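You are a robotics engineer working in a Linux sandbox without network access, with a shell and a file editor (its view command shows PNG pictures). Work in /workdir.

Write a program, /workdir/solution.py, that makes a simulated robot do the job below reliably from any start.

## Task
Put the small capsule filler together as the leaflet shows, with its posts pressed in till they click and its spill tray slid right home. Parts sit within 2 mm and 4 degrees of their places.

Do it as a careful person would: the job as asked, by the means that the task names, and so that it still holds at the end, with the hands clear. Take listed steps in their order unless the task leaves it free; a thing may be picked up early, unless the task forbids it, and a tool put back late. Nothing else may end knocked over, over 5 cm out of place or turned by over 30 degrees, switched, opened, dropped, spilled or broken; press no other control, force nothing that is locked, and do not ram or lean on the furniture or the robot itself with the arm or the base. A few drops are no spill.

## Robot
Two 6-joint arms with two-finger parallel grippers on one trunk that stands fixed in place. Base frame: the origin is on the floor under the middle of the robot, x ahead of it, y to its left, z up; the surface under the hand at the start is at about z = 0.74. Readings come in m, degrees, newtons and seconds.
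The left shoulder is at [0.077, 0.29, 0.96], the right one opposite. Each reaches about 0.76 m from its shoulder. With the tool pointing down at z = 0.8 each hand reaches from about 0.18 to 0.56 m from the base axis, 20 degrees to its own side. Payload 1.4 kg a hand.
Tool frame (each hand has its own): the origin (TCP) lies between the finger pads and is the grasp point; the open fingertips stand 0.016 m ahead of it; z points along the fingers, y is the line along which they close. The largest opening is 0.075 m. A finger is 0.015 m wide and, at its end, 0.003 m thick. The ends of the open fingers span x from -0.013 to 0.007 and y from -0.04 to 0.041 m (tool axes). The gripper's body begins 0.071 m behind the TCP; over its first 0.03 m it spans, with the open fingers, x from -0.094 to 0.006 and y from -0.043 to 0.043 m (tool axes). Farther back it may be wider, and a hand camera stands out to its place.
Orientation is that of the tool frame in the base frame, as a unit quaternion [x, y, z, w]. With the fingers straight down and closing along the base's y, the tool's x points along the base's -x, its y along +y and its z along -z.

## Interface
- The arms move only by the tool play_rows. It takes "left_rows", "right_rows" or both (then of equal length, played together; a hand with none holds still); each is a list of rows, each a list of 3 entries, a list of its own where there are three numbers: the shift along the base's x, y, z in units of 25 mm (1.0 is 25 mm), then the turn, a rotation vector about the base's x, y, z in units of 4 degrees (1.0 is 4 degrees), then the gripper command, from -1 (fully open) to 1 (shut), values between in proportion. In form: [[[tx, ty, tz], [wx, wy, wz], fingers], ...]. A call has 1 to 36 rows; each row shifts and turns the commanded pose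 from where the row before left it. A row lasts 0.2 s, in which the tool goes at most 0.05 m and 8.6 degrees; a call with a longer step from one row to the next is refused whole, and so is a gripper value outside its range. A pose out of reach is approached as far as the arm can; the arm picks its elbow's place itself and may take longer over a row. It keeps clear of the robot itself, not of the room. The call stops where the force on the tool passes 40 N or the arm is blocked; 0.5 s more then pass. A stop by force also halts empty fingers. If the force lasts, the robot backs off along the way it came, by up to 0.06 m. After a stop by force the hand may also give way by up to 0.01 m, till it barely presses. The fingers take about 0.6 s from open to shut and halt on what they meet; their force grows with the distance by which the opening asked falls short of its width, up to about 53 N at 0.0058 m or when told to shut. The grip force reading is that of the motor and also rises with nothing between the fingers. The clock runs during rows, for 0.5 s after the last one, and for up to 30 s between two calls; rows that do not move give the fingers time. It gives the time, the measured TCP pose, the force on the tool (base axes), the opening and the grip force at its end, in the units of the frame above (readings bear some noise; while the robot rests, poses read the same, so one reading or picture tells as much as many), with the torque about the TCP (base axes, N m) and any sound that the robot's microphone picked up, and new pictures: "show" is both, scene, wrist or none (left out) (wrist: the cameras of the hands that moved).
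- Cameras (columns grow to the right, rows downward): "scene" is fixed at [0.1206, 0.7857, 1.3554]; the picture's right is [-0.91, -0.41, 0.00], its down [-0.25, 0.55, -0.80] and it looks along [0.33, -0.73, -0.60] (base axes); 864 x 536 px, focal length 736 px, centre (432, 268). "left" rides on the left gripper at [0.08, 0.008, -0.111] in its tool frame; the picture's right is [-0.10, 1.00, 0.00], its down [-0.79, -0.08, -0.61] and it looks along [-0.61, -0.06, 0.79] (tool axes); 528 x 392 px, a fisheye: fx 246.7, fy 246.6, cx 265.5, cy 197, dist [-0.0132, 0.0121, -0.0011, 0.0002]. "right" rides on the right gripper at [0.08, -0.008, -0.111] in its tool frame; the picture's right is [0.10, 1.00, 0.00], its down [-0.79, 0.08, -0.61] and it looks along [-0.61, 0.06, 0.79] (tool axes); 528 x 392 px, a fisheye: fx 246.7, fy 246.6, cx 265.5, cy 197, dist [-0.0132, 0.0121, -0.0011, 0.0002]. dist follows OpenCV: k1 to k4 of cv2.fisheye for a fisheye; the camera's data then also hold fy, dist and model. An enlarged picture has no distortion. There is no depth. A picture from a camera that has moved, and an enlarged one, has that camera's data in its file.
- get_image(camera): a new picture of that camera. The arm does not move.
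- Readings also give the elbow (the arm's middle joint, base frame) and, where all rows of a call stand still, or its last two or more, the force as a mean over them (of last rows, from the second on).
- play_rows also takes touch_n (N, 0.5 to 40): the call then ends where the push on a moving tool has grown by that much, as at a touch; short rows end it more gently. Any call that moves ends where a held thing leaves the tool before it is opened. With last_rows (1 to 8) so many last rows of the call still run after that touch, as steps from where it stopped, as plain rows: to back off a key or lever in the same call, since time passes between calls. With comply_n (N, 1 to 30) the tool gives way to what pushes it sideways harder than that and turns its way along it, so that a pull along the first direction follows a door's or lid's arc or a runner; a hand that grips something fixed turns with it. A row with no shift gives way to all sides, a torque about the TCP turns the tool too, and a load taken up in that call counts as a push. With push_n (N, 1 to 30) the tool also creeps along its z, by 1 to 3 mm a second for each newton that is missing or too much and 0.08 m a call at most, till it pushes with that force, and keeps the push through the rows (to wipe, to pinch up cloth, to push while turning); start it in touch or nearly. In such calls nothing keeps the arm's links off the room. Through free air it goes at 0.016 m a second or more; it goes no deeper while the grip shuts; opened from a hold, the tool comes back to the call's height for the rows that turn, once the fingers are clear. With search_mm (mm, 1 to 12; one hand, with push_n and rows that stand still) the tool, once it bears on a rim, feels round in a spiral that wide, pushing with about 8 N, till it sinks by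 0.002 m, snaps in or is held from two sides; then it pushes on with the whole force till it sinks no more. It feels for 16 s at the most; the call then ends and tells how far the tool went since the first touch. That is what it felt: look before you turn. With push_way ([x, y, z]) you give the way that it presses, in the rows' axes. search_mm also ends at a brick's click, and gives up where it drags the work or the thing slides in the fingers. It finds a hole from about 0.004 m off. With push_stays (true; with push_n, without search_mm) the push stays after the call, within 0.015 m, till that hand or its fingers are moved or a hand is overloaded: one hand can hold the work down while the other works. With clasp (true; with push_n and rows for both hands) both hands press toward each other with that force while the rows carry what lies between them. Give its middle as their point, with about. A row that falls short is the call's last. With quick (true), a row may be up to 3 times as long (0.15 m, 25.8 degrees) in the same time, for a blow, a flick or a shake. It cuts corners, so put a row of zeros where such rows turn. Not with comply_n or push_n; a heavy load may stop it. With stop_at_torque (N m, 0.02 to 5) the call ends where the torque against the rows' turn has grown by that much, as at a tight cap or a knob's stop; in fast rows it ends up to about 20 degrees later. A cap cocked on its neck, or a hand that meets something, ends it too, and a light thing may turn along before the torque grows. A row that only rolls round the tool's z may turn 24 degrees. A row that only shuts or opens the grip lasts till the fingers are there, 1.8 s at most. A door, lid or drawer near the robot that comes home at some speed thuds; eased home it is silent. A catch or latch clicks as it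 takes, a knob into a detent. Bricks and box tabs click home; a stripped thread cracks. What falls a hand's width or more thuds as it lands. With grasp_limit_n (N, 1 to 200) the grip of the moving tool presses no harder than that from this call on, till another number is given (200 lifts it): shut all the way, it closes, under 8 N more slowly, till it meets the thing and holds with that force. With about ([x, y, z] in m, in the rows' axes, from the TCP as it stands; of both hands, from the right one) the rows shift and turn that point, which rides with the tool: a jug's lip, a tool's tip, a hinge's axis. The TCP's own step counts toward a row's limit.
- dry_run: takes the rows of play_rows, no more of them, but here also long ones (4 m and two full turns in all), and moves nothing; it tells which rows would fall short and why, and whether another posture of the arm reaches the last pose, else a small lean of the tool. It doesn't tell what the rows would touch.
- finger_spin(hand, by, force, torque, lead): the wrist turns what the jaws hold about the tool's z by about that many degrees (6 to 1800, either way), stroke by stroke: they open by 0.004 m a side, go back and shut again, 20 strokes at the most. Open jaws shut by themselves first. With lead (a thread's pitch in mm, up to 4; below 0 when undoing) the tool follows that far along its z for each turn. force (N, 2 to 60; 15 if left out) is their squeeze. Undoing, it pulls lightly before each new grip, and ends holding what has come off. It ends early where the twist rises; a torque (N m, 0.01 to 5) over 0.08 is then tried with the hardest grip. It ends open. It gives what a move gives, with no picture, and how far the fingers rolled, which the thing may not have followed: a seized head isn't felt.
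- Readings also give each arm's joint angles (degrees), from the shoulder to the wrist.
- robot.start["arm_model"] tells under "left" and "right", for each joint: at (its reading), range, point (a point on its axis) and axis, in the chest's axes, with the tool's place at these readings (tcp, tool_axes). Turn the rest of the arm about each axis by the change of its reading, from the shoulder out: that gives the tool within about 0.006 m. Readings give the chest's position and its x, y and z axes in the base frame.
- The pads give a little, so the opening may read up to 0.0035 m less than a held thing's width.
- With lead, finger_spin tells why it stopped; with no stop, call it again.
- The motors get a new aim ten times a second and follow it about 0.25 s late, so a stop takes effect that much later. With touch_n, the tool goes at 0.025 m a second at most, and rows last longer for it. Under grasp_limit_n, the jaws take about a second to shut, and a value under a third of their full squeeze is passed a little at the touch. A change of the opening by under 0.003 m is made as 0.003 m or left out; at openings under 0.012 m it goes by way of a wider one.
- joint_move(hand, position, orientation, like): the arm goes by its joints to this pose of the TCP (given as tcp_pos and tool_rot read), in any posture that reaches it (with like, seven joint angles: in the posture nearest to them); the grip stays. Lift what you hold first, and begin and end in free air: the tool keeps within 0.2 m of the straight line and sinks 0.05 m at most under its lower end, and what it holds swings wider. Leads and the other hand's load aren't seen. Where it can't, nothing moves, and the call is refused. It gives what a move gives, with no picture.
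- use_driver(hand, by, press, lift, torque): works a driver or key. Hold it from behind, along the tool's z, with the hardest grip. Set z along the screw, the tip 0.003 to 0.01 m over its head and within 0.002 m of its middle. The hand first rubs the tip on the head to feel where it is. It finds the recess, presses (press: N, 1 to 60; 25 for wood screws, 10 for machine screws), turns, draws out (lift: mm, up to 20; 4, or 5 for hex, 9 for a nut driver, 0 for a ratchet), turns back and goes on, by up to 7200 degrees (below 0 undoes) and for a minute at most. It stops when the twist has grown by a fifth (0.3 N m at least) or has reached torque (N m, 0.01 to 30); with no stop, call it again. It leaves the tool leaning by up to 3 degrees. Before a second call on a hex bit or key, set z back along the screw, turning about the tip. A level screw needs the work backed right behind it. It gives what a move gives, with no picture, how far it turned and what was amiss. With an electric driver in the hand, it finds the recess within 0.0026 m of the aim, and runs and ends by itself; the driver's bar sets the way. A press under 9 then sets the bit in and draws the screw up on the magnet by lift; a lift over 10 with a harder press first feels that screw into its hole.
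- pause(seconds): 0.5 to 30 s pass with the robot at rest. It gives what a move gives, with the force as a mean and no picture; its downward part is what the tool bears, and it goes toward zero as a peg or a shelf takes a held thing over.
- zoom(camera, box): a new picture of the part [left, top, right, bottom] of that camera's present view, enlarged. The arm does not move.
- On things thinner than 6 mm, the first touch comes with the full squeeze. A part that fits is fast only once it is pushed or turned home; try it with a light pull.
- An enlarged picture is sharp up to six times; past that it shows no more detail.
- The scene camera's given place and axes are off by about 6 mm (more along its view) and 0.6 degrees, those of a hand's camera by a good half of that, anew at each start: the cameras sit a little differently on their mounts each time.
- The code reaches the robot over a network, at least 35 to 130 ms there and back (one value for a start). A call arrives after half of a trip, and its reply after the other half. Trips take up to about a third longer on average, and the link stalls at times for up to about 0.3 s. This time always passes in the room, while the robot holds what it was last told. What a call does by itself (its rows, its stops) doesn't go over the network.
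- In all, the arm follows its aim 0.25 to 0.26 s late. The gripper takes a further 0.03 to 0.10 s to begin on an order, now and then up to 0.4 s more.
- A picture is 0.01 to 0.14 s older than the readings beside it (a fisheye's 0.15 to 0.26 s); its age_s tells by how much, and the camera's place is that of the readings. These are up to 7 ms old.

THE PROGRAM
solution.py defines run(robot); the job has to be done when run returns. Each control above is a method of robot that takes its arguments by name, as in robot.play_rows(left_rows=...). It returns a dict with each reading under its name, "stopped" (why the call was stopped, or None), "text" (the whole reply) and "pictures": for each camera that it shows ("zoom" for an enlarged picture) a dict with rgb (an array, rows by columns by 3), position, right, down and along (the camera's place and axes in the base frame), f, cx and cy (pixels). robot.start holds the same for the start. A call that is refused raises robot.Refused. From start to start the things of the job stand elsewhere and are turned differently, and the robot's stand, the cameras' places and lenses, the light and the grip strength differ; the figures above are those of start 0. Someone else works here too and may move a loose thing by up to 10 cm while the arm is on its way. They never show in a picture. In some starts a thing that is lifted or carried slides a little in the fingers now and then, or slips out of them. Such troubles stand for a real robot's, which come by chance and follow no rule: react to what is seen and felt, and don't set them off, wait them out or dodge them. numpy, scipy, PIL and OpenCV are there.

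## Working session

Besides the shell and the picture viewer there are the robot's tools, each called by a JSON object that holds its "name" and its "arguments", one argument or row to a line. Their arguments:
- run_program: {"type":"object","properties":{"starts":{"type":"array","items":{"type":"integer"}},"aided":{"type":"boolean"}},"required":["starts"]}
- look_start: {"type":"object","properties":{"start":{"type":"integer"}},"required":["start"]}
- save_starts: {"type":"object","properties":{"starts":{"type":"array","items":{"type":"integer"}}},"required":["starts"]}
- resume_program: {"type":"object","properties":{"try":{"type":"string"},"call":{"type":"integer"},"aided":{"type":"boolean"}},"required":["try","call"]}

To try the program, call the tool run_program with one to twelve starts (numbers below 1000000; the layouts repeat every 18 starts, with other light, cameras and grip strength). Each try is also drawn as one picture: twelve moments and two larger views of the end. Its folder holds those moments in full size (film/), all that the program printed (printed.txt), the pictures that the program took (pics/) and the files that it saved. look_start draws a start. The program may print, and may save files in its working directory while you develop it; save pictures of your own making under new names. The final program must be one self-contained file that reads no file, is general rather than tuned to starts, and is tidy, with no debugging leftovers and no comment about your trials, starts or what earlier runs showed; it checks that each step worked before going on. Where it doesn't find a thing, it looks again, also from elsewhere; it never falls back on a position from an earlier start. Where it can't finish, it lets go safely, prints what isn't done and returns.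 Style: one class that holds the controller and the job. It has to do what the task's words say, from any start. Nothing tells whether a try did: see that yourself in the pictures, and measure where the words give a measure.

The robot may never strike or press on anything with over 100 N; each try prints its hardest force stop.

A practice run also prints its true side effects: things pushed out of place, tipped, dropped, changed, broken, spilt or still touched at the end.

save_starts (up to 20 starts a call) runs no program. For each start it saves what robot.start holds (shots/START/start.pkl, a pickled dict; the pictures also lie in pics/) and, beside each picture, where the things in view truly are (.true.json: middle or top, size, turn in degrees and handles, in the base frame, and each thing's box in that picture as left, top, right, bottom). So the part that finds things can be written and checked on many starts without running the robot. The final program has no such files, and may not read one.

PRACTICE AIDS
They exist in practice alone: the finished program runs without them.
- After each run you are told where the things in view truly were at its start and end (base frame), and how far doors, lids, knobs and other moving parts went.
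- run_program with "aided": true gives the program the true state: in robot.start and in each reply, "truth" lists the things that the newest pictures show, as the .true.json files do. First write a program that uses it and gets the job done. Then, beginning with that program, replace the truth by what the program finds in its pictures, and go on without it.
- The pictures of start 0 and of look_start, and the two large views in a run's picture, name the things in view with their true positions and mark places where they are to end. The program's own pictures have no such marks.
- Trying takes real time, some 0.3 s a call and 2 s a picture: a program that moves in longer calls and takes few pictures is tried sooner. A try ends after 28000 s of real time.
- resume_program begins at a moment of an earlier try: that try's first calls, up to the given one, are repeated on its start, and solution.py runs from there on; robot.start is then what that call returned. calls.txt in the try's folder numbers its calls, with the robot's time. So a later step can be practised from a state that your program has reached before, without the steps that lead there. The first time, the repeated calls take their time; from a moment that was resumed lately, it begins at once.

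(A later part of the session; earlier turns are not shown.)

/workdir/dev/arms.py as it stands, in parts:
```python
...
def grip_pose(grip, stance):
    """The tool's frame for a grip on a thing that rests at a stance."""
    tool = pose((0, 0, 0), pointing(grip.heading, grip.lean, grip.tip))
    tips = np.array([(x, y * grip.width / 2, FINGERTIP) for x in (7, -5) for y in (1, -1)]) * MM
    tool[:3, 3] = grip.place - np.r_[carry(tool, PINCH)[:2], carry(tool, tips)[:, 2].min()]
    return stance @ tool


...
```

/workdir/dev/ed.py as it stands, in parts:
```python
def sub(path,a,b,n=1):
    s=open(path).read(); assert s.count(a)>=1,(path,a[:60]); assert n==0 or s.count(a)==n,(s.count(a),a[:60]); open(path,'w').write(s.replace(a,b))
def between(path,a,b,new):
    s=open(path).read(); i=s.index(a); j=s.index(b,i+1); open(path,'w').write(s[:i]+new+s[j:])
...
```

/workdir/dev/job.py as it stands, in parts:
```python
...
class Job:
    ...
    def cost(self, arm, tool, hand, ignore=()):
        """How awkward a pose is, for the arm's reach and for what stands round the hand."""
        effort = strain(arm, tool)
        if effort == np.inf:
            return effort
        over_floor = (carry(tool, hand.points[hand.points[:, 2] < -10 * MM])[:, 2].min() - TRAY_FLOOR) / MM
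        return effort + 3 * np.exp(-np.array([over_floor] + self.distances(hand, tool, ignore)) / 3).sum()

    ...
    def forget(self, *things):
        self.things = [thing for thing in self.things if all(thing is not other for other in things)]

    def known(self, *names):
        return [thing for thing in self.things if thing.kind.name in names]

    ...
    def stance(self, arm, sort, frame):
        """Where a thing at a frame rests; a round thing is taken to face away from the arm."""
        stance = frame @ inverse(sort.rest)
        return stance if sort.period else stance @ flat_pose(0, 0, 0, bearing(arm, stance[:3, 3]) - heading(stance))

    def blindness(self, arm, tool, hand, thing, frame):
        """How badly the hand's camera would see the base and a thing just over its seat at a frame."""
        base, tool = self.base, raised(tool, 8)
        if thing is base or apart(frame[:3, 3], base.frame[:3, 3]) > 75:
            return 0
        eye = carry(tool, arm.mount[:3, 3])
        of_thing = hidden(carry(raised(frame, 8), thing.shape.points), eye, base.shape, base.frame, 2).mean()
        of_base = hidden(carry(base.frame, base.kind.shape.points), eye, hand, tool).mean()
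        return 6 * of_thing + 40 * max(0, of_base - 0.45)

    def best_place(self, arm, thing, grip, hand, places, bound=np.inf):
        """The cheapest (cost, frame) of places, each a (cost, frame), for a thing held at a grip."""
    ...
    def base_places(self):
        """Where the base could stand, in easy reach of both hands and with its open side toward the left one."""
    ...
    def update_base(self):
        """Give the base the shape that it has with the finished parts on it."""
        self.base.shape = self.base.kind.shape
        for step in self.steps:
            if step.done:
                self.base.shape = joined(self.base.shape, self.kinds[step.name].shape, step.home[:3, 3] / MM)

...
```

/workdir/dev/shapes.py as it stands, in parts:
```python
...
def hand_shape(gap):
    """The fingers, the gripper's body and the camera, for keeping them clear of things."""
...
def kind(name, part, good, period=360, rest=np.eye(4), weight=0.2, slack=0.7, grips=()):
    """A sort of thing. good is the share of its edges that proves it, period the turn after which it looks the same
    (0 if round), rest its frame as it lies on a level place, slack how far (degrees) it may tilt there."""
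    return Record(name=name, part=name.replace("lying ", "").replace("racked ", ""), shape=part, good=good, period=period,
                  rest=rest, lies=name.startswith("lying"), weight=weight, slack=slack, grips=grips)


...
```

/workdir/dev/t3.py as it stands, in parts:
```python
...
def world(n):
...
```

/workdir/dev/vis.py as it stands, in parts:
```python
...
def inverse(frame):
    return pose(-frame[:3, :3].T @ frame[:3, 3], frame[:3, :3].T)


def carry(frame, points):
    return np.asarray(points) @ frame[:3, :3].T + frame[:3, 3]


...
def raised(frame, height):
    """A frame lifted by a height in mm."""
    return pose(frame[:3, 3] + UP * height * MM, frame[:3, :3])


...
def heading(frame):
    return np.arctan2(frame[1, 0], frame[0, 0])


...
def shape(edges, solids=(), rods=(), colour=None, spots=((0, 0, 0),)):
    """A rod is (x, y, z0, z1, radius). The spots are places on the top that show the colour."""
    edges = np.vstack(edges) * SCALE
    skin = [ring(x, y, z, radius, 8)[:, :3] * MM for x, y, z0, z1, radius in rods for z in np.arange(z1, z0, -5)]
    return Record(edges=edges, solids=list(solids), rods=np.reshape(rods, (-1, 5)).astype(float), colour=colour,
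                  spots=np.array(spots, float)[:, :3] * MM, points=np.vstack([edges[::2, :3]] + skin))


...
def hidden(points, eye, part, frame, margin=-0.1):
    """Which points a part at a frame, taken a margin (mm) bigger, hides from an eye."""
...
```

```bash
cd /workdir; cat dev/debug.py dev/ed.py dev/v.py dev/off.py dev/t3.py dev/t8.py truth.py
```

```text
import sys; sys.path.insert(0,'/workdir/dev')
from job import *
import pickle,time,os,traceback
np.set_printoptions(precision=2,suppress=True,linewidth=200)
def draw(view,part,frame,im=None,col=(0,255,0)):
    if im is None:
        im=view.rgb[...,::-1].copy(); m=view.clear==0; im[m]=im[m]*0.85+np.array([38,0,20])*0.99
    e=edges_seen(part,frame,view)
    if len(e)==0: return im
    p,n,_=in_picture(view,frame,e)
    for a,b in zip(p,n):
        if np.abs(a).max()>5000: continue
        t=np.array([b[1],-b[0]])*0.8
        cv2.line(im,tuple(((a-t)*16).round().astype(int).tolist()),tuple(((a+t)*16).round().astype(int).tolist()),col,1,cv2.LINE_AA,4)
    return im
def show(F):
    return '(%.1f %.1f %.1f yaw %.1f tilt %.1f)'%(*(F[:3,3]/MM),heading(F)/DEG,np.arccos(min(1,abs(F[2,2])))/DEG)
class Spy:
    def __init__(s,robot,job): s.r=robot;s.j=job;s.start=robot.start;s.n=0;s.truth=robot.start.get('truth')
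    def __getattr__(s,k):
        f=getattr(s.r,k)
        if not callable(f) or k=='Refused': return f
        def g(**a):
            r=f(**a); s.n+=1
            if r.get('truth'): s.truth=r['truth']
            extra={k:v for k,v in r.items() if not any(w in k for w in('tcp_pos','tool_rot','wrist_','finger_gap','gripper_force','joint','elbow','chest','text','time','pictures','truth','mean force')) and v}
            if extra and k!='zoom' and list(extra)!=['stops so far']: s.j.log('reply',str(extra)[:260],*([r[x+y] for x in('left','right') for y in('_tcp_pos','_wrist_force')] if r.get('stopped') else []))
            return r
        return g
class Debug(Job):
    def __init__(s,robot):
        s.f=open('log.txt','a',buffering=1); s.k=0; s.t0=time.time(); os.makedirs('dbg',exist_ok=True)
        super().__init__(Spy(robot,s))
    def log(s,*a): print('[%d]'%s.robot.n,*a,file=s.f)
    def true(s,name): return [(t['centre'],t['yaw'],t['tilt']) for t in s.robot.truth or [] if name in t['name']]
    def dump(s):
        for t in s.things: s.log('   ',t.kind.name,show(t.frame),'%.2f'%getattr(t,'score',0))
    def save(s,tag):
        d={k:v for k,v in vars(s).items() if k not in('robot','f','reply','t0')}; d['calls']=s.robot.n
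        pickle.dump(d,open(tag+'.state','wb')); s.log('saved',tag)
    @classmethod
    def load(c,robot,path):
        s=c.__new__(c); d=pickle.load(open('/workdir/runs/'+path+'.state','rb')); vars(s).update(d)
        s.f=open('log.txt','a',buffering=1); s.k=0; s.t0=time.time(); os.makedirs('dbg',exist_ok=True)
        s.robot=Spy(robot,s); s.robot.n=d['calls']; s.kinds=all_kinds()
        for t in s.things+[a.held for a in s.arms if a.held]:
            same=t.shape is t.kind.shape; t.kind=s.kinds[t.kind.name]
            if same: t.shape=t.kind.shape
        done=[x.done for x in s.steps]; s.steps=s.leaflet()
        for x,k in zip(s.steps,done): x.done=k
        s.read(robot.start); return s
    def trace(s,what,*d):
        if what=='fits':
            name,view,part,fits=d; s.k+=1
            im=draw(view,part,fits[0].frame) if fits else view.rgb[...,::-1].copy()
            for f in fits[1:]:
                if f.score>0.5 and np.linalg.norm(f.frame[:3,3]-fits[0].frame[:3,3])>0.01: draw(view,part,f.frame,im,(0,255,255))
            cv2.putText(im,'%s %s'%(name,' '.join('%.2f'%f.score for f in fits[:4])),(60,18),0,0.55,(255,255,255),1)
            cv2.imwrite('dbg/%03d.jpg'%s.k,im,[cv2.IMWRITE_JPEG_QUALITY,92])
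            if getattr(s,'keep',0): pickle.dump(dict(name=name,rgb=view.rgb,f=view.f,centre=view.centre,camera=view.camera,clear=np.packbits(view.clear),frame=fits[0].frame if fits else None),open('dbg/%03d.pkl'%s.k,'wb'))
            s.log('#%d'%s.k,name,' '.join('%.2f'%f.score for f in fits[:5]),show(fits[0].frame) if fits else '',fits[0].count if fits else '',getattr(s,'zoomed',''))
        elif what=='zoom':
            view,pts=d; p=project(view,pts); s.zoomed='f%d x%d..%d y%d..%d'%(view.f,p[:,0].min(),p[:,0].max(),p[:,1].min(),p[:,1].max())
        elif what=='save': s.save(d[0]); s.log('cpu %.0f real %.0f sim %.0f'%(time.process_time(),time.time()-s.t0,s.reply['time']))
        else: s.log(what,*[show(x) if getattr(x,'shape',0)==(4,4) else round(x,2) if isinstance(x,float) else x for x in d])

def verdict(s):
    seen={}
    for c in('scene','left','right'):
        for t in s.robot.get_image(camera=c).get('truth') or []: seen[(t['name'],tuple(t['centre']))]=t
    T=list(seen.values()); b=[t for t in T if t['name']=='filler base']
    if not b: return 'no truth'
    F=flat_pose(*b[0]['centre'][:2],TABLE,b[0]['yaw']*DEG); bad=[];n=0; worst=0
    want={'spill tray':[(0,-13,25)],'guide post':[(x,y,39.5) for x,y in POST_PLACES],'spacer':[(x,y,28) for x,y in POST_PLACES],'narrow body plate':[(0,0,41.5)],'narrow middle plate':[(0,0,50.5)],'narrow capping plate':[(0,0,61)],'narrow tamper':[(0,0,74)]}
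    for t in T:
        if t['name'] in want:
            p=carry(inverse(F),t['centre'])/MM; e=min((p-w for w in want[t['name']]),key=np.linalg.norm); n+=1; worst=max(worst,np.linalg.norm(e))
            if np.linalg.norm(e)>1.9 or t['tilt']>3: bad.append((t['name'],e.round(1).tolist(),t['tilt']))
    return '%s n=%d worst=%.1f %s'%('BAD' if bad else 'GOOD',n,worst,bad)
def whole(s,action):
    try: action(); s.log('DONE')
    except Trouble as e: s.log('FAILED',e); print('FAILED',e)
    s.leave(); s.log('VERDICT',verdict(s),'cpu %.0f real %.0f sim %.0f'%(time.process_time(),time.time()-s.t0,s.reply['time']))
def guard(f):
    def run(robot):
        try: f(robot)
        except Exception as e:
            open('log.txt','a').write(traceback.format_exc()); print('EXC',repr(e)[:150])
    return run
def sub(path,a,b,n=1):
    s=open(path).read(); assert s.count(a)>=1,(path,a[:60]); assert n==0 or s.count(a)==n,(s.count(a),a[:60]); open(path,'w').write(s.replace(a,b))
def between(path,a,b,new):
    s=open(path).read(); i=s.index(a); j=s.index(b,i+1); open(path,'w').write(s[:i]+new+s[j:])
V,S,A,J,D=('/workdir/dev/%s.py'%n for n in('vis','shapes','arms','job','debug'))
import sys,glob,cv2
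sys.path.insert(0,'/workdir/dev')
from mont import mont
# v.py "glob" "idx" cols w
ims=[];lab=[]
for d in sorted(glob.glob('/workdir/runs/'+sys.argv[1])):
    for i in eval(sys.argv[2]):
        im=cv2.imread('%s/dbg/%03d.jpg'%(d,i))
        if im is not None: ims.append(im);lab.append('%s:%d'%(d.split('start')[1],i) if '*' in sys.argv[1] else i)
cols=int(sys.argv[3]) if len(sys.argv)>3 else 4
mont(ims,cols,int(sys.argv[4]) if len(sys.argv)>4 else min(528,1980//cols),labels=lab)
import sys; sys.path.insert(0,'/workdir/dev')
from debug import *
import glob
from mont import mont
def load(p):
    d=pickle.load(open(p,'rb'))
    v=make_view(dict(rgb=d['rgb'],f=d['f'],cx=d['centre'][0]+.5,cy=d['centre'][1]+.5),d['camera'])
    v.clear=np.unpackbits(d['clear'])[:v.clear.size].reshape(v.clear.shape)
    return d,v
class Fake:
    def __init__(s,n): s.start=pickle.load(open(f'/workdir/shots/{n}/start.pkl','rb'))
from off import *
sys.path.insert(0,'/workdir'); import os; os.chdir('/workdir')
from truth import things
N={'filler base':'base','spill tray':'spill tray','spacer':'spacer','post tray':'post tray','plate tray':'plate tray','narrow tamper':'tamper','narrow body plate':'blue plate','narrow middle plate':'yellow plate','narrow capping plate':'red plate','guide post':'racked post'}
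def world(n):
    j=Job(Fake(n))
    for t in things(n):
        if t['name'] not in N: continue
        k=N[t['name']]; c=t['centre']; z=TABLE if k in('base','post tray','plate tray') or (k=='spacer' and c[2]<.7505) else TRAY_FLOOR
        F=flat_pose(c[0],c[1],z,t['yaw']*DEG)
        if k=='spill tray': F=F@pose((0,.013,0))
        if k=='spacer' and t['tilt']>45: k='lying spacer'; F=F@flat_pose(0,0,0,np.pi/2)@j.kinds[k].rest
        x=j.note(k,F)
        if k=='base': j.base=x
    return j
if __name__=='__main__':
  for n in range(18):
    j=world(n); t=time.time(); P=j.base_places(); goal=P[0][1]
    places = [(abs(off) / 12, goal @ flat_pose(0, 0, 0, off * DEG)) for off in (0, 10, -10, 45, -45, 90, -90)]
    r=[j.plan(a,j.base,places) for a in j.arms]
    print(n,show(j.base.frame),show(goal),'%.1f'%P[0][0],[round(apart(goal[:3,3],a.points[0])) for a in j.arms],[(round(c,1),g and (g.heading,g.lean)) for c,g in r],'%.1fs'%(time.time()-t))
from t3 import *
for n in (1,6,11,17):
    j=world(n); P=j.base_places(); j.base.frame=P[0][1]; print(n,show(j.base.frame))
    for i,st in enumerate(j.steps):
        j.update_base(); arm=st.arm; th=j.known(*SMALL.get(st.name,(st.name,)))[0]
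        seats=[(p,j.base.frame@s) for p,s in st.seats]; t=time.time()
        c,g=j.plan(arm,th,seats); out=''
        if g:
            stn=j.stance(arm,th.kind,th.frame); hold=inverse(grip_pose(g,stn))@stn@th.kind.rest; hand=hand_shape(g.opening)
            pr,F=j.best_place(arm,th,hold,hand,seats); out='%.1f h%d l%d seatyaw %.0f blind %.1f'%(c,g.heading,g.lean,wrap(heading(F)-heading(j.base.frame))/DEG,j.blindness(arm,F@inverse(hold),hand,th,F))
        print('   ',th.kind.name,out,'%.1fs'%(time.time()-t),end=';'); j.forget(th); st.done=True
    print()
import json,pickle,glob
def things(i):
    out={}
    best=[]
    for c in ('scene','left','right'):
        t=json.load(open(f'shots/{i}/pics/000_{c}.true.json'))['things']
        for x in t:
            out[(x['name'],tuple(x['centre']))]=x
    return list(out.values())
if __name__=='__main__':
  for i in range(18):
    t=things(i)
    print('---',i)
    for n in ['filler base','spill tray','spacer','post tray','plate tray','narrow tamper','narrow body plate']:
        print('   ',n,[(x['centre'],x['yaw'],x['tilt']) for x in t if x['name']==n])
    print('   tilted',[(x['name'],x['tilt']) for x in t if x['tilt']], set(x['name'] for x in t)-{'filler base','spill tray','spacer','post tray','plate tray','narrow tamper','narrow body plate','guide post','narrow middle plate','narrow capping plate'})
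```

```bash
cd /workdir/dev; python3 - <<'E'
from ed import *
sub(J,"of_base = hidden(carry(base.frame, base.kind.shape.points), eye, hand, tool).mean()","of_base = hidden(carry(base.frame, base.kind.shape.points), eye, Record(solids=hand.solids[:-1]), tool).mean()\n        self.dbg = (of_thing, of_base)")
E
sed -i "s/blind %.1f'%(c,g.heading,g.lean,wrap(heading(F)-heading(j.base.frame))\/DEG,j.blindness(arm,F@inverse(hold),hand,th,F))/blind %.1f %s'%(c,g.heading,g.lean,wrap(heading(F)-heading(j.base.frame))\/DEG,j.blindness(arm,F@inverse(hold),hand,th,F),np.array(j.dbg))/" t8.py; python3 t8.py
```

```text
1 (395.0 -38.0 740.0 yaw -142.0 tilt 0.0)
    spill tray 0.4 h0 l8 seatyaw 0 blind 0.0 [0. 0.] 0.2s;    racked post 1.0 h60 l13 seatyaw 90 blind 1.0 [0.17 0.2 ] 1.0s;    racked post 1.0 h0 l13 seatyaw 90 blind 1.0 [0.17 0.04] 1.0s;    racked post 1.5 h30 l20 seatyaw 90 blind 1.0 [0.17 0.  ] 1.2s;    racked post 1.6 h30 l20 seatyaw 90 blind 1.0 [0.17 0.  ] 1.0s;    spacer 3.6 h0 l13 seatyaw 90 blind 1.1 [0.18 0.  ] 3.2s;    spacer 3.8 h30 l13 seatyaw 90 blind 1.1 [0.18 0.  ] 3.7s;    spacer 3.9 h0 l13 seatyaw 90 blind 1.1 [0.18 0.  ] 4.4s;    spacer 4.1 h0 l22 seatyaw 90 blind 1.2 [0.19 0.  ] 4.8s;    blue plate 3.6 h180 l8 seatyaw 0 blind 1.0 [0.17 0.  ] 0.2s;    yellow plate 3.3 h180 l8 seatyaw 0 blind 0.9 [0.15 0.  ] 0.1s;    red plate 2.4 h180 l8 seatyaw 0 blind 0.1 [0.02 0.  ] 0.1s;    tamper 0.3 h0 l8 seatyaw -180 blind 0.2 [0.03 0.05] 0.0s;
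6 (350.0 -74.5 740.0 yaw -142.1 tilt 0.0)
    spill tray 1.1 h0 l8 seatyaw 0 blind 0.0 [0. 0.] 0.1s;    racked post 1.0 h0 l13 seatyaw 90 blind 1.0 [0.17 0.03] 0.7s;    racked post 1.0 h0 l13 seatyaw 90 blind 1.0 [0.17 0.05] 0.9s;    racked post 1.5 h-30 l13 seatyaw 90 blind 1.1 [0.18 0.  ] 1.2s;    racked post 1.4 h30 l13 seatyaw 90 blind 1.0 [0.17 0.  ] 1.8s;    spacer 3.6 h0 l13 seatyaw 90 blind 1.1 [0.18 0.  ] 3.9s;    spacer 3.6 h0 l13 seatyaw 90 blind 1.1 [0.18 0.01] 3.2s;    spacer 4.9 h-60 l13 seatyaw 120 blind 1.1 [0.18 0.  ] 2.5s;    spacer 4.4 h0 l13 seatyaw 90 blind 1.1 [0.18 0.  ] 2.5s;    blue plate 3.6 h180 l0 seatyaw 0 blind 1.0 [0.16 0.  ] 0.1s;    yellow plate 3.2 h180 l0 seatyaw 0 blind 0.9 [0.15 0.  ] 0.1s;    red plate 2.4 h180 l0 seatyaw 0 blind 0.1 [0.02 0.  ] 0.1s;    tamper 0.3 h0 l8 seatyaw -180 blind 0.2 [0.03 0.05] 0.0s;
11 (336.0 -25.0 740.0 yaw -135.1 tilt 0.0)
    spill tray 1.1 h180 l0 seatyaw 0 blind 0.0 [0.   0.01] 0.1s;    racked post 1.0 h-30 l13 seatyaw 90 blind 1.0 [0.17 0.01] 0.7s;    racked post 1.0 h-90 l13 seatyaw 90 blind 1.0 [0.17 0.21] 1.0s;    racked post 1.1 h-30 l13 seatyaw 90 blind 1.1 [0.18 0.  ] 1.0s;    racked post 1.0 h-30 l13 seatyaw 90 blind 1.0 [0.17 0.  ] 1.2s;    spacer 3.6 h-90 l13 seatyaw 90 blind 1.1 [0.18 0.  ] 1.5s;    spacer 3.6 h-90 l13 seatyaw 90 blind 1.1 [0.18 0.12] 2.4s;    lying spacer  0.4s;    spacer 3.6 h90 l13 seatyaw 90 blind 1.1 [0.18 0.  ] 3.2s;    blue plate 3.6 h180 l0 seatyaw 0 blind 1.0 [0.16 0.  ] 0.2s;    yellow plate 3.2 h180 l0 seatyaw 0 blind 0.9 [0.15 0.  ] 0.1s;    red plate 2.4 h180 l0 seatyaw 0 blind 0.1 [0.02 0.  ] 0.1s;    tamper 0.3 h180 l8 seatyaw 0 blind 0.2 [0.03 0.05] 0.1s;
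17 (410.0 48.5 740.0 yaw -135.1 tilt 0.0)
    spill tray 1.2 h0 l8 seatyaw 0 blind 0.0 [0. 0.] 0.1s;    racked post 1.4 h0 l20 seatyaw 90 blind 1.0 [0.17 0.01] 0.9s;    racked post 1.2 h0 l13 seatyaw 90 blind 1.0 [0.17 0.04] 1.0s;    racked post 1.3 h30 l13 seatyaw 90 blind 1.0 [0.17 0.  ] 0.8s;    racked post 1.3 h30 l13 seatyaw 90 blind 1.0 [0.17 0.  ] 0.8s;    spacer 4.7 h0 l32 seatyaw 90 blind 1.2 [0.19 0.  ] 0.8s;    lying spacer  0.3s;    spacer 3.6 h0 l13 seatyaw 90 blind 1.1 [0.18 0.  ] 3.5s;    lying spacer 6.0 h0 l30 seatyaw -150 blind 0.9 [0.15 0.14] 0.6s;    blue plate 4.2 h180 l16 seatyaw 0 blind 1.0 [0.17 0.  ] 0.1s;    yellow plate 5.9 h180 l32 seatyaw 0 blind 1.0 [0.17 0.  ] 0.1s;    red plate 3.0 h180 l16 seatyaw 0 blind 0.1 [0.02 0.  ] 0.1s;    tamper 1.0 h0 l16 seatyaw -180 blind 0.2 [0.03 0.01] 0.1s;
```

```bash
cd /workdir/dev; cat > t9.py <<'E'
from t3 import *
j=world(1); P=j.base_places(); j.base.frame=P[0][1]
for i,st in enumerate(j.steps):
    j.update_base(); arm=st.arm; th=j.known(*SMALL.get(st.name,(st.name,)))[0]
    if i in(0,1,3,5,7):
      for g in th.kind.grips:
        if (g.heading==0 or i==0) and g.lean in(13,8):
            stn=j.stance(arm,th.kind,th.frame); hold=inverse(grip_pose(g,stn))@stn@th.kind.rest; hand=hand_shape(g.opening)
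            print(i,st.name,g.heading,g.lean)
            for p,s in st.seats:
                F=j.base.frame@s; tool=F@inverse(hold); c=j.cost(arm,tool,hand,[th])
                if c<20: b=j.blindness(arm,tool,hand,th,F); print('    yaw %.0f z %.0f p %.2f cost %.1f'%(heading(s)/DEG,s[2,3]/MM,p,c),np.array(j.dbg),carry(inverse(j.base.frame),carry(tool,arm.mount[:3,3]))/MM)
    j.forget(th); st.done=True
E
python3 t9.py
```

```text
0 spill tray 90 8
    yaw 0 z 16 p 0.00 cost 0.1 [0.   0.65] [  -8.41 -201.97  133.56]
0 spill tray -90 8
0 spill tray 0 8
    yaw 0 z 16 p 0.00 cost 0.0 [0. 0.] [-96.22 -97.34 134.56]
0 spill tray 180 8
    yaw 0 z 16 p 0.00 cost 0.0 [0. 0.] [  96.22 -114.16  134.56]
1 post 0 13
    yaw 0 z 6 p 0.45 cost 0.0 [0.19 0.  ] [-43.33  -7.59 154.22]
    yaw 30 z 6 p 0.30 cost 0.0 [0.2 0. ] [-33.43 -61.39 154.22]
    yaw 60 z 6 p 0.15 cost 0.0 [0.18 0.01] [   2.05 -103.02  154.22]
    yaw 90 z 6 p 0.00 cost 0.0 [0.17 0.03] [  53.59 -121.33  154.22]
    yaw 120 z 6 p 0.15 cost 0.0 [0.18 0.07] [ 107.39 -111.43  154.22]
    yaw 150 z 6 p 0.30 cost 0.0 [0.18 0.2 ] [149.02 -75.95 154.22]
    yaw 180 z 6 p 0.45 cost 0.0 [0.17 0.28] [167.33 -24.41 154.22]
3 post 0 13
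    yaw 0 z 6 p 0.45 cost 0.5 [0.19 0.  ] [-43.33  24.41 154.22]
    yaw 30 z 6 p 0.30 cost 0.7 [0.2 0. ] [-33.43 -29.39 154.22]
    yaw 60 z 6 p 0.15 cost 0.3 [0.18 0.  ] [  2.05 -71.02 154.22]
    yaw 90 z 6 p 0.00 cost 0.3 [0.58 0.  ] [ 53.59 -89.33 154.22]
    yaw 120 z 6 p 0.15 cost 0.3 [0.18 0.  ] [107.39 -79.43 154.22]
    yaw 150 z 6 p 0.30 cost 0.7 [0.18 0.21] [149.02 -43.95 154.22]
    yaw 180 z 6 p 0.45 cost 0.5 [0.17 0.17] [167.33   7.59 154.22]
5 spacer 0 13
    yaw 0 z 19 p 0.45 cost 2.4 [0.46 0.  ] [-43.33  -7.59 130.22]
    yaw 0 z 41 p 1.55 cost 0.2 [0.46 0.  ] [-43.33  -7.59 152.22]
    yaw 0 z 61 p 2.55 cost 0.2 [0.18 0.  ] [-43.33  -7.59 172.22]
    yaw 30 z 19 p 0.30 cost 5.9 [0.46 0.01] [-33.43 -61.39 130.22]
    yaw 30 z 41 p 1.40 cost 0.8 [0.46 0.  ] [-33.43 -61.39 152.22]
    yaw 30 z 61 p 2.40 cost 0.2 [0.18 0.  ] [-33.43 -61.39 172.22]
    yaw 60 z 19 p 0.15 cost 8.8 [0.46 0.04] [   2.05 -103.02  130.22]
    yaw 60 z 41 p 1.25 cost 0.5 [0.46 0.01] [   2.05 -103.02  152.22]
    yaw 60 z 61 p 2.25 cost 0.1 [0.18 0.  ] [   2.05 -103.02  172.22]
    yaw 90 z 19 p 0.00 cost 1.4 [0.46 0.05] [  53.59 -121.33  130.22]
    yaw 90 z 41 p 1.10 cost 0.1 [0.46 0.03] [  53.59 -121.33  152.22]
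    yaw 90 z 61 p 2.10 cost 0.1 [0.18 0.  ] [  53.59 -121.33  172.22]
    yaw 120 z 19 p 0.15 cost 8.8 [0.46 0.17] [ 107.39 -111.43  130.22]
    yaw 120 z 41 p 1.25 cost 0.5 [0.46 0.08] [ 107.39 -111.43  152.22]
    yaw 120 z 61 p 2.25 cost 0.1 [0.18 0.04] [ 107.39 -111.43  172.22]
    yaw 150 z 19 p 0.30 cost 5.9 [0.46 0.3 ] [149.02 -75.95 130.22]
    yaw 150 z 41 p 1.40 cost 0.8 [0.46 0.19] [149.02 -75.95 152.22]
    yaw 150 z 61 p 2.40 cost 0.2 [0.18 0.12] [149.02 -75.95 172.22]
    yaw 180 z 19 p 0.45 cost 2.4 [0.46 0.39] [167.33 -24.41 130.22]
    yaw 180 z 41 p 1.55 cost 0.2 [0.46 0.29] [167.33 -24.41 152.22]
    yaw 180 z 61 p 2.55 cost 0.2 [0.18 0.23] [167.33 -24.41 172.22]
7 spacer 0 13
    yaw 0 z 19 p 0.45 cost 2.8 [0.46 0.01] [-43.33  24.41 130.22]
    yaw 0 z 41 p 1.55 cost 0.6 [0.46 0.  ] [-43.33  24.41 152.22]
    yaw 0 z 61 p 2.55 cost 0.6 [0.18 0.  ] [-43.33  24.41 172.22]
    yaw 30 z 19 p 0.30 cost 6.0 [0.46 0.01] [-33.43 -29.39 130.22]
    yaw 30 z 41 p 1.40 cost 1.0 [0.46 0.  ] [-33.43 -29.39 152.22]
    yaw 30 z 61 p 2.40 cost 0.6 [0.18 0.  ] [-33.43 -29.39 172.22]
    yaw 60 z 19 p 0.15 cost 1.6 [0.46 0.01] [  2.05 -71.02 130.22]
    yaw 60 z 41 p 1.25 cost 0.4 [0.46 0.  ] [  2.05 -71.02 152.22]
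    yaw 60 z 61 p 2.25 cost 0.4 [0.18 0.  ] [  2.05 -71.02 172.22]
    yaw 90 z 19 p 0.00 cost 1.7 [0.81 0.01] [ 53.59 -89.33 130.22]
    yaw 90 z 41 p 1.10 cost 0.4 [0.46 0.  ] [ 53.59 -89.33 152.22]
    yaw 90 z 61 p 2.10 cost 0.4 [0.18 0.  ] [ 53.59 -89.33 172.22]
    yaw 120 z 19 p 0.15 cost 1.2 [0.46 0.04] [107.39 -79.43 130.22]
    yaw 120 z 41 p 1.25 cost 0.4 [0.46 0.  ] [107.39 -79.43 152.22]
    yaw 120 z 61 p 2.25 cost 0.4 [0.18 0.  ] [107.39 -79.43 172.22]
    yaw 150 z 19 p 0.30 cost 6.0 [0.46 0.27] [149.02 -43.95 130.22]
    yaw 150 z 41 p 1.40 cost 1.0 [0.46 0.21] [149.02 -43.95 152.22]
    yaw 150 z 61 p 2.40 cost 0.6 [0.18 0.15] [149.02 -43.95 172.22]
    yaw 180 z 19 p 0.45 cost 2.8 [0.46 0.2 ] [167.33   7.59 130.22]
    yaw 180 z 41 p 1.55 cost 0.6 [0.46 0.14] [167.33   7.59 152.22]
    yaw 180 z 61 p 2.55 cost 0.6 [0.18 0.11] [167.33   7.59 172.22]
```

```bash
cd /workdir/dev; python3 - <<'E'
from ed import *
between(J,"    def blindness(","    def best_place(",'''    def blindness(self, arm, tool, hand, thing, frame):
        """How badly the hand's camera would see the base and a thing just over a low seat at a frame."""
        base, tool = self.base, raised(tool, 8)
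        place = carry(inverse(base.frame), frame[:3, 3]) / MM
        if thing is base or np.hypot(*place[:2]) > 75 or place[2] > BASE_TOP + 1:
            return 0
        eye = carry(tool, arm.mount[:3, 3])
        of_thing = hidden(carry(raised(frame, 14), thing.shape.points), eye, base.shape, base.frame, 2).mean()
        of_base = hidden(carry(base.frame, base.kind.shape.points), eye, Record(solids=hand.solids[:-1]), tool).mean()
        return 6 * of_thing + 40 * max(0, of_base - 0.45)

''')
E
sed -i "s/,np.array(j.dbg))/,'')/; s/seatyaw %.0f/seatyaw %.0f z%.0f/; s/wrap(heading(F)-heading(j.base.frame))\/DEG,/wrap(heading(F)-heading(j.base.frame))\/DEG,F[2,3]\/MM-740,/" t8.py; python3 t8.py
```

```text
1 (395.0 -38.0 740.0 yaw -142.0 tilt 0.0)
    spill tray 0.4 h0 l8 seatyaw 0 z16 blind 0.0  0.1s;    racked post 0.1 h60 l13 seatyaw 90 z6 blind 0.1  0.1s;    racked post 0.2 h0 l13 seatyaw 90 z6 blind 0.1  0.2s;    racked post 0.6 h30 l20 seatyaw 90 z6 blind 0.1  0.3s;    racked post 0.8 h30 l20 seatyaw 90 z6 blind 0.1  0.4s;    spacer 1.5 h0 l13 seatyaw 90 z41 blind 0.0  1.2s;    spacer 1.8 h30 l13 seatyaw 60 z41 blind 0.0  0.9s;    spacer 1.4 h30 l13 seatyaw 90 z19 blind 0.0  0.9s;    spacer 1.8 h0 l13 seatyaw 60 z19 blind 0.0  1.0s;    blue plate 2.6 h180 l8 seatyaw 0 z37 blind 0.0  0.1s;    yellow plate 2.5 h180 l8 seatyaw 0 z46 blind 0.0  0.1s;    red plate 2.3 h180 l8 seatyaw 0 z55 blind 0.0  0.1s;    tamper 0.2 h0 l8 seatyaw -180 z57 blind 0.0  0.0s;
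6 (350.0 -74.5 740.0 yaw -142.1 tilt 0.0)
    spill tray 1.1 h0 l8 seatyaw 0 z16 blind 0.0  0.1s;    racked post 0.1 h0 l13 seatyaw 90 z6 blind 0.1  0.1s;    racked post 0.1 h0 l13 seatyaw 90 z6 blind 0.1  0.2s;    racked post 0.5 h-30 l13 seatyaw 90 z6 blind 0.1  0.4s;    racked post 0.5 h30 l13 seatyaw 90 z6 blind 0.1  0.5s;    spacer 1.5 h0 l13 seatyaw 90 z41 blind 0.0  0.4s;    spacer 1.5 h0 l13 seatyaw 90 z41 blind 0.0  0.9s;    spacer 2.8 h-60 l13 seatyaw 120 z41 blind 0.0  0.6s;    spacer 2.1 h0 l13 seatyaw 60 z19 blind 0.0  0.2s;    blue plate 2.6 h180 l0 seatyaw 0 z37 blind 0.0  0.1s;    yellow plate 2.3 h180 l0 seatyaw 0 z46 blind 0.0  0.0s;    red plate 2.3 h180 l0 seatyaw 0 z55 blind 0.0  0.0s;    tamper 0.2 h0 l8 seatyaw -180 z57 blind 0.0  0.0s;
11 (336.0 -25.0 740.0 yaw -135.1 tilt 0.0)
    spill tray 1.1 h180 l0 seatyaw 0 z16 blind 0.0  0.2s;    racked post 0.1 h-30 l13 seatyaw 90 z6 blind 0.1  0.2s;    racked post 0.1 h-90 l13 seatyaw 90 z6 blind 0.1  0.1s;    racked post 0.2 h-30 l13 seatyaw 90 z6 blind 0.1  0.2s;    racked post 0.2 h-30 l13 seatyaw 90 z6 blind 0.1  0.2s;    spacer 1.6 h-90 l13 seatyaw 90 z41 blind 0.0  0.4s;    spacer 1.7 h-90 l13 seatyaw 90 z41 blind 0.0  0.5s;    lying spacer  0.4s;    spacer 1.4 h-60 l13 seatyaw 120 z19 blind 0.0  0.5s;    blue plate 2.6 h0 l0 seatyaw -180 z37 blind 0.0  0.1s;    yellow plate 2.3 h180 l0 seatyaw 0 z46 blind 0.0  0.1s;    red plate 2.3 h180 l0 seatyaw 0 z55 blind 0.0  0.1s;    tamper 0.2 h180 l8 seatyaw 0 z57 blind 0.0  0.0s;
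17 (410.0 48.5 740.0 yaw -135.1 tilt 0.0)
    spill tray 1.2 h0 l8 seatyaw 0 z16 blind 0.0  0.1s;    racked post 0.5 h0 l20 seatyaw 90 z6 blind 0.1  0.1s;    racked post 0.4 h0 l13 seatyaw 90 z6 blind 0.1  0.1s;    racked post 0.4 h30 l13 seatyaw 90 z6 blind 0.1  0.2s;    racked post 0.5 h30 l13 seatyaw 90 z6 blind 0.1  0.2s;    spacer 2.5 h0 l32 seatyaw 120 z19 blind 0.0  0.2s;    lying spacer  0.3s;    spacer 1.2 h30 l13 seatyaw 90 z19 blind 0.0  0.6s;    lying spacer 5.1 h0 l30 seatyaw -150 z61 blind 0.0  0.6s;    blue plate 3.1 h180 l16 seatyaw 0 z37 blind 0.0  0.1s;    yellow plate 4.9 h180 l32 seatyaw 0 z46 blind 0.0  0.1s;    red plate 2.9 h180 l16 seatyaw 0 z55 blind 0.0  0.1s;    tamper 0.9 h0 l16 seatyaw -180 z57 blind 0.0  0.1s;
```

{"name": "run_program", "arguments": {
  "starts": [1,2],
  "aided": true
}}

```text
start 1: the program ran to its end; ended at 819 s after 466 calls; force stops 0; side effects: none; picture: runs/027_start1/film.png
truly, at the start (base frame, m): filler base middle [0.441, -0.068, 0.751], turned 99.0 degrees; spill tray middle [0.383, 0.217, 0.753], turned -81.0 degrees; spacer middle [0.494, 0.196, 0.753], turned -67.0 degrees; spacer middle [0.529, 0.352, 0.753], turned -164.0 degrees; spacer middle [0.468, 0.141, 0.753], turned -61.0 degrees; spacer middle [0.343, 0.122, 0.753], turned -113.0 degrees; narrow body plate middle [0.454, -0.298, 0.748], turned -82.0 degrees; narrow middle plate middle [0.535, -0.286, 0.748], turned -82.0 degrees; narrow capping plate middle [0.373, -0.31, 0.75], turned -82.0 degrees; narrow tamper middle [0.375, -0.461, 0.761], turned 6.0 degrees; guide post middle [0.516, 0.323, 0.777], turned -81.0 degrees; guide post middle [0.525, 0.268, 0.777], turned -81.0 degrees; guide post middle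 [0.533, 0.212, 0.777], turned -81.0 degrees; guide post middle [0.542, 0.157, 0.777], turned -81.0 degrees; plate tray middle [0.459, -0.333, 0.744], turned -82.0 degrees; post tray middle [0.445, 0.227, 0.747], turned -81.0 degrees
truly, at the end (base frame, m): filler base middle [0.402, -0.039, 0.751], turned -142.0 degrees; spill tray middle [0.394, -0.029, 0.765], turned -142.0 degrees; spacer middle [0.362, -0.09, 0.768], turned -107.0 degrees; spacer middle [0.441, 0.012, 0.768], turned -94.0 degrees; spacer middle [0.343, -0.064, 0.768], turned -154.0 degrees; narrow body plate middle [0.402, -0.039, 0.782], turned -142.0 degrees; narrow middle plate middle [0.402, -0.039, 0.791], turned -142.0 degrees; narrow capping plate middle [0.401, -0.039, 0.801], turned -143.0 degrees; narrow tamper middle [0.4, -0.039, 0.814], turned 37.0 degrees; guide post middle [0.46, -0.014, 0.78], turned -135.0 degrees; guide post middle [0.362, -0.09, 0.78], turned -129.0 degrees; guide post middle [0.441, 0.012, 0.78], turned -123.0 degrees; guide post middle [0.343, -0.064, 0.78], turned -117.0 degrees; plate tray middle [0.459, -0.333, 0.744], turned -82.0 degrees; post tray middle [0.445, 0.227, 0.747], turned -81.0 degrees

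start 2: the program ran to its end; ended at 910 s after 518 calls; force stops 0; side effects: none; picture: runs/027_start2/film.png
truly, at the start (base frame, m): filler base middle [0.401, 0.092, 0.751], turned -139.0 degrees; spill tray middle [0.28, 0.333, 0.753], turned -85.0 degrees; spacer middle [0.296, 0.458, 0.753], turned 110.0 degrees; spacer middle [0.358, 0.286, 0.753], turned 12.0 degrees; spacer middle [0.478, 0.259, 0.753], turned 32.0 degrees; spacer middle [0.262, 0.41, 0.753], turned 160.0 degrees; narrow body plate middle [0.345, -0.213, 0.748], turned -91.0 degrees; narrow middle plate middle [0.427, -0.215, 0.748], turned -91.0 degrees; narrow capping plate middle [0.263, -0.211, 0.75], turned -91.0 degrees; narrow tamper middle [0.421, -0.359, 0.761], turned -94.0 degrees; guide post middle [0.421, 0.429, 0.777], turned -85.0 degrees; guide post middle [0.425, 0.373, 0.777], turned -85.0 degrees; guide post middle [0.43, 0.317, 0.777], turned -85.0 degrees; guide post middle [0.435, 0.261, 0.777], turned -85.0 degrees; plate tray middle [0.344, -0.249, 0.744], turned -91.0 degrees; post tray middle [0.343, 0.338, 0.747], turned -85.0 degrees
truly, at the end (base frame, m): filler base middle [0.351, 0.013, 0.751], turned -133.0 degrees; spill tray middle [0.341, 0.021, 0.765], turned -133.0 degrees; spacer middle [0.319, -0.043, 0.768], turned 7.0 degrees; spacer middle [0.297, -0.021, 0.768], turned 6.0 degrees; spacer middle [0.382, 0.069, 0.768], turned 77.0 degrees; narrow body plate middle [0.351, 0.013, 0.782], turned -133.0 degrees; narrow middle plate middle [0.351, 0.013, 0.791], turned -133.0 degrees; narrow capping plate middle [0.35, 0.013, 0.801], turned -133.0 degrees; narrow tamper middle [0.35, 0.014, 0.814], turned 47.0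 degrees; guide post middle [0.405, 0.047, 0.78], turned -149.0 degrees; guide post middle [0.32, -0.043, 0.78], turned -143.0 degrees; guide post middle [0.381, 0.069, 0.78], turned -132.0 degrees; guide post middle [0.296, -0.021, 0.78], turned -123.0 degrees; post tray middle [0.343, 0.338, 0.747], turned -85.0 degrees; plate tray middle [0.344, -0.249, 0.744], turned -91.0 degrees
```

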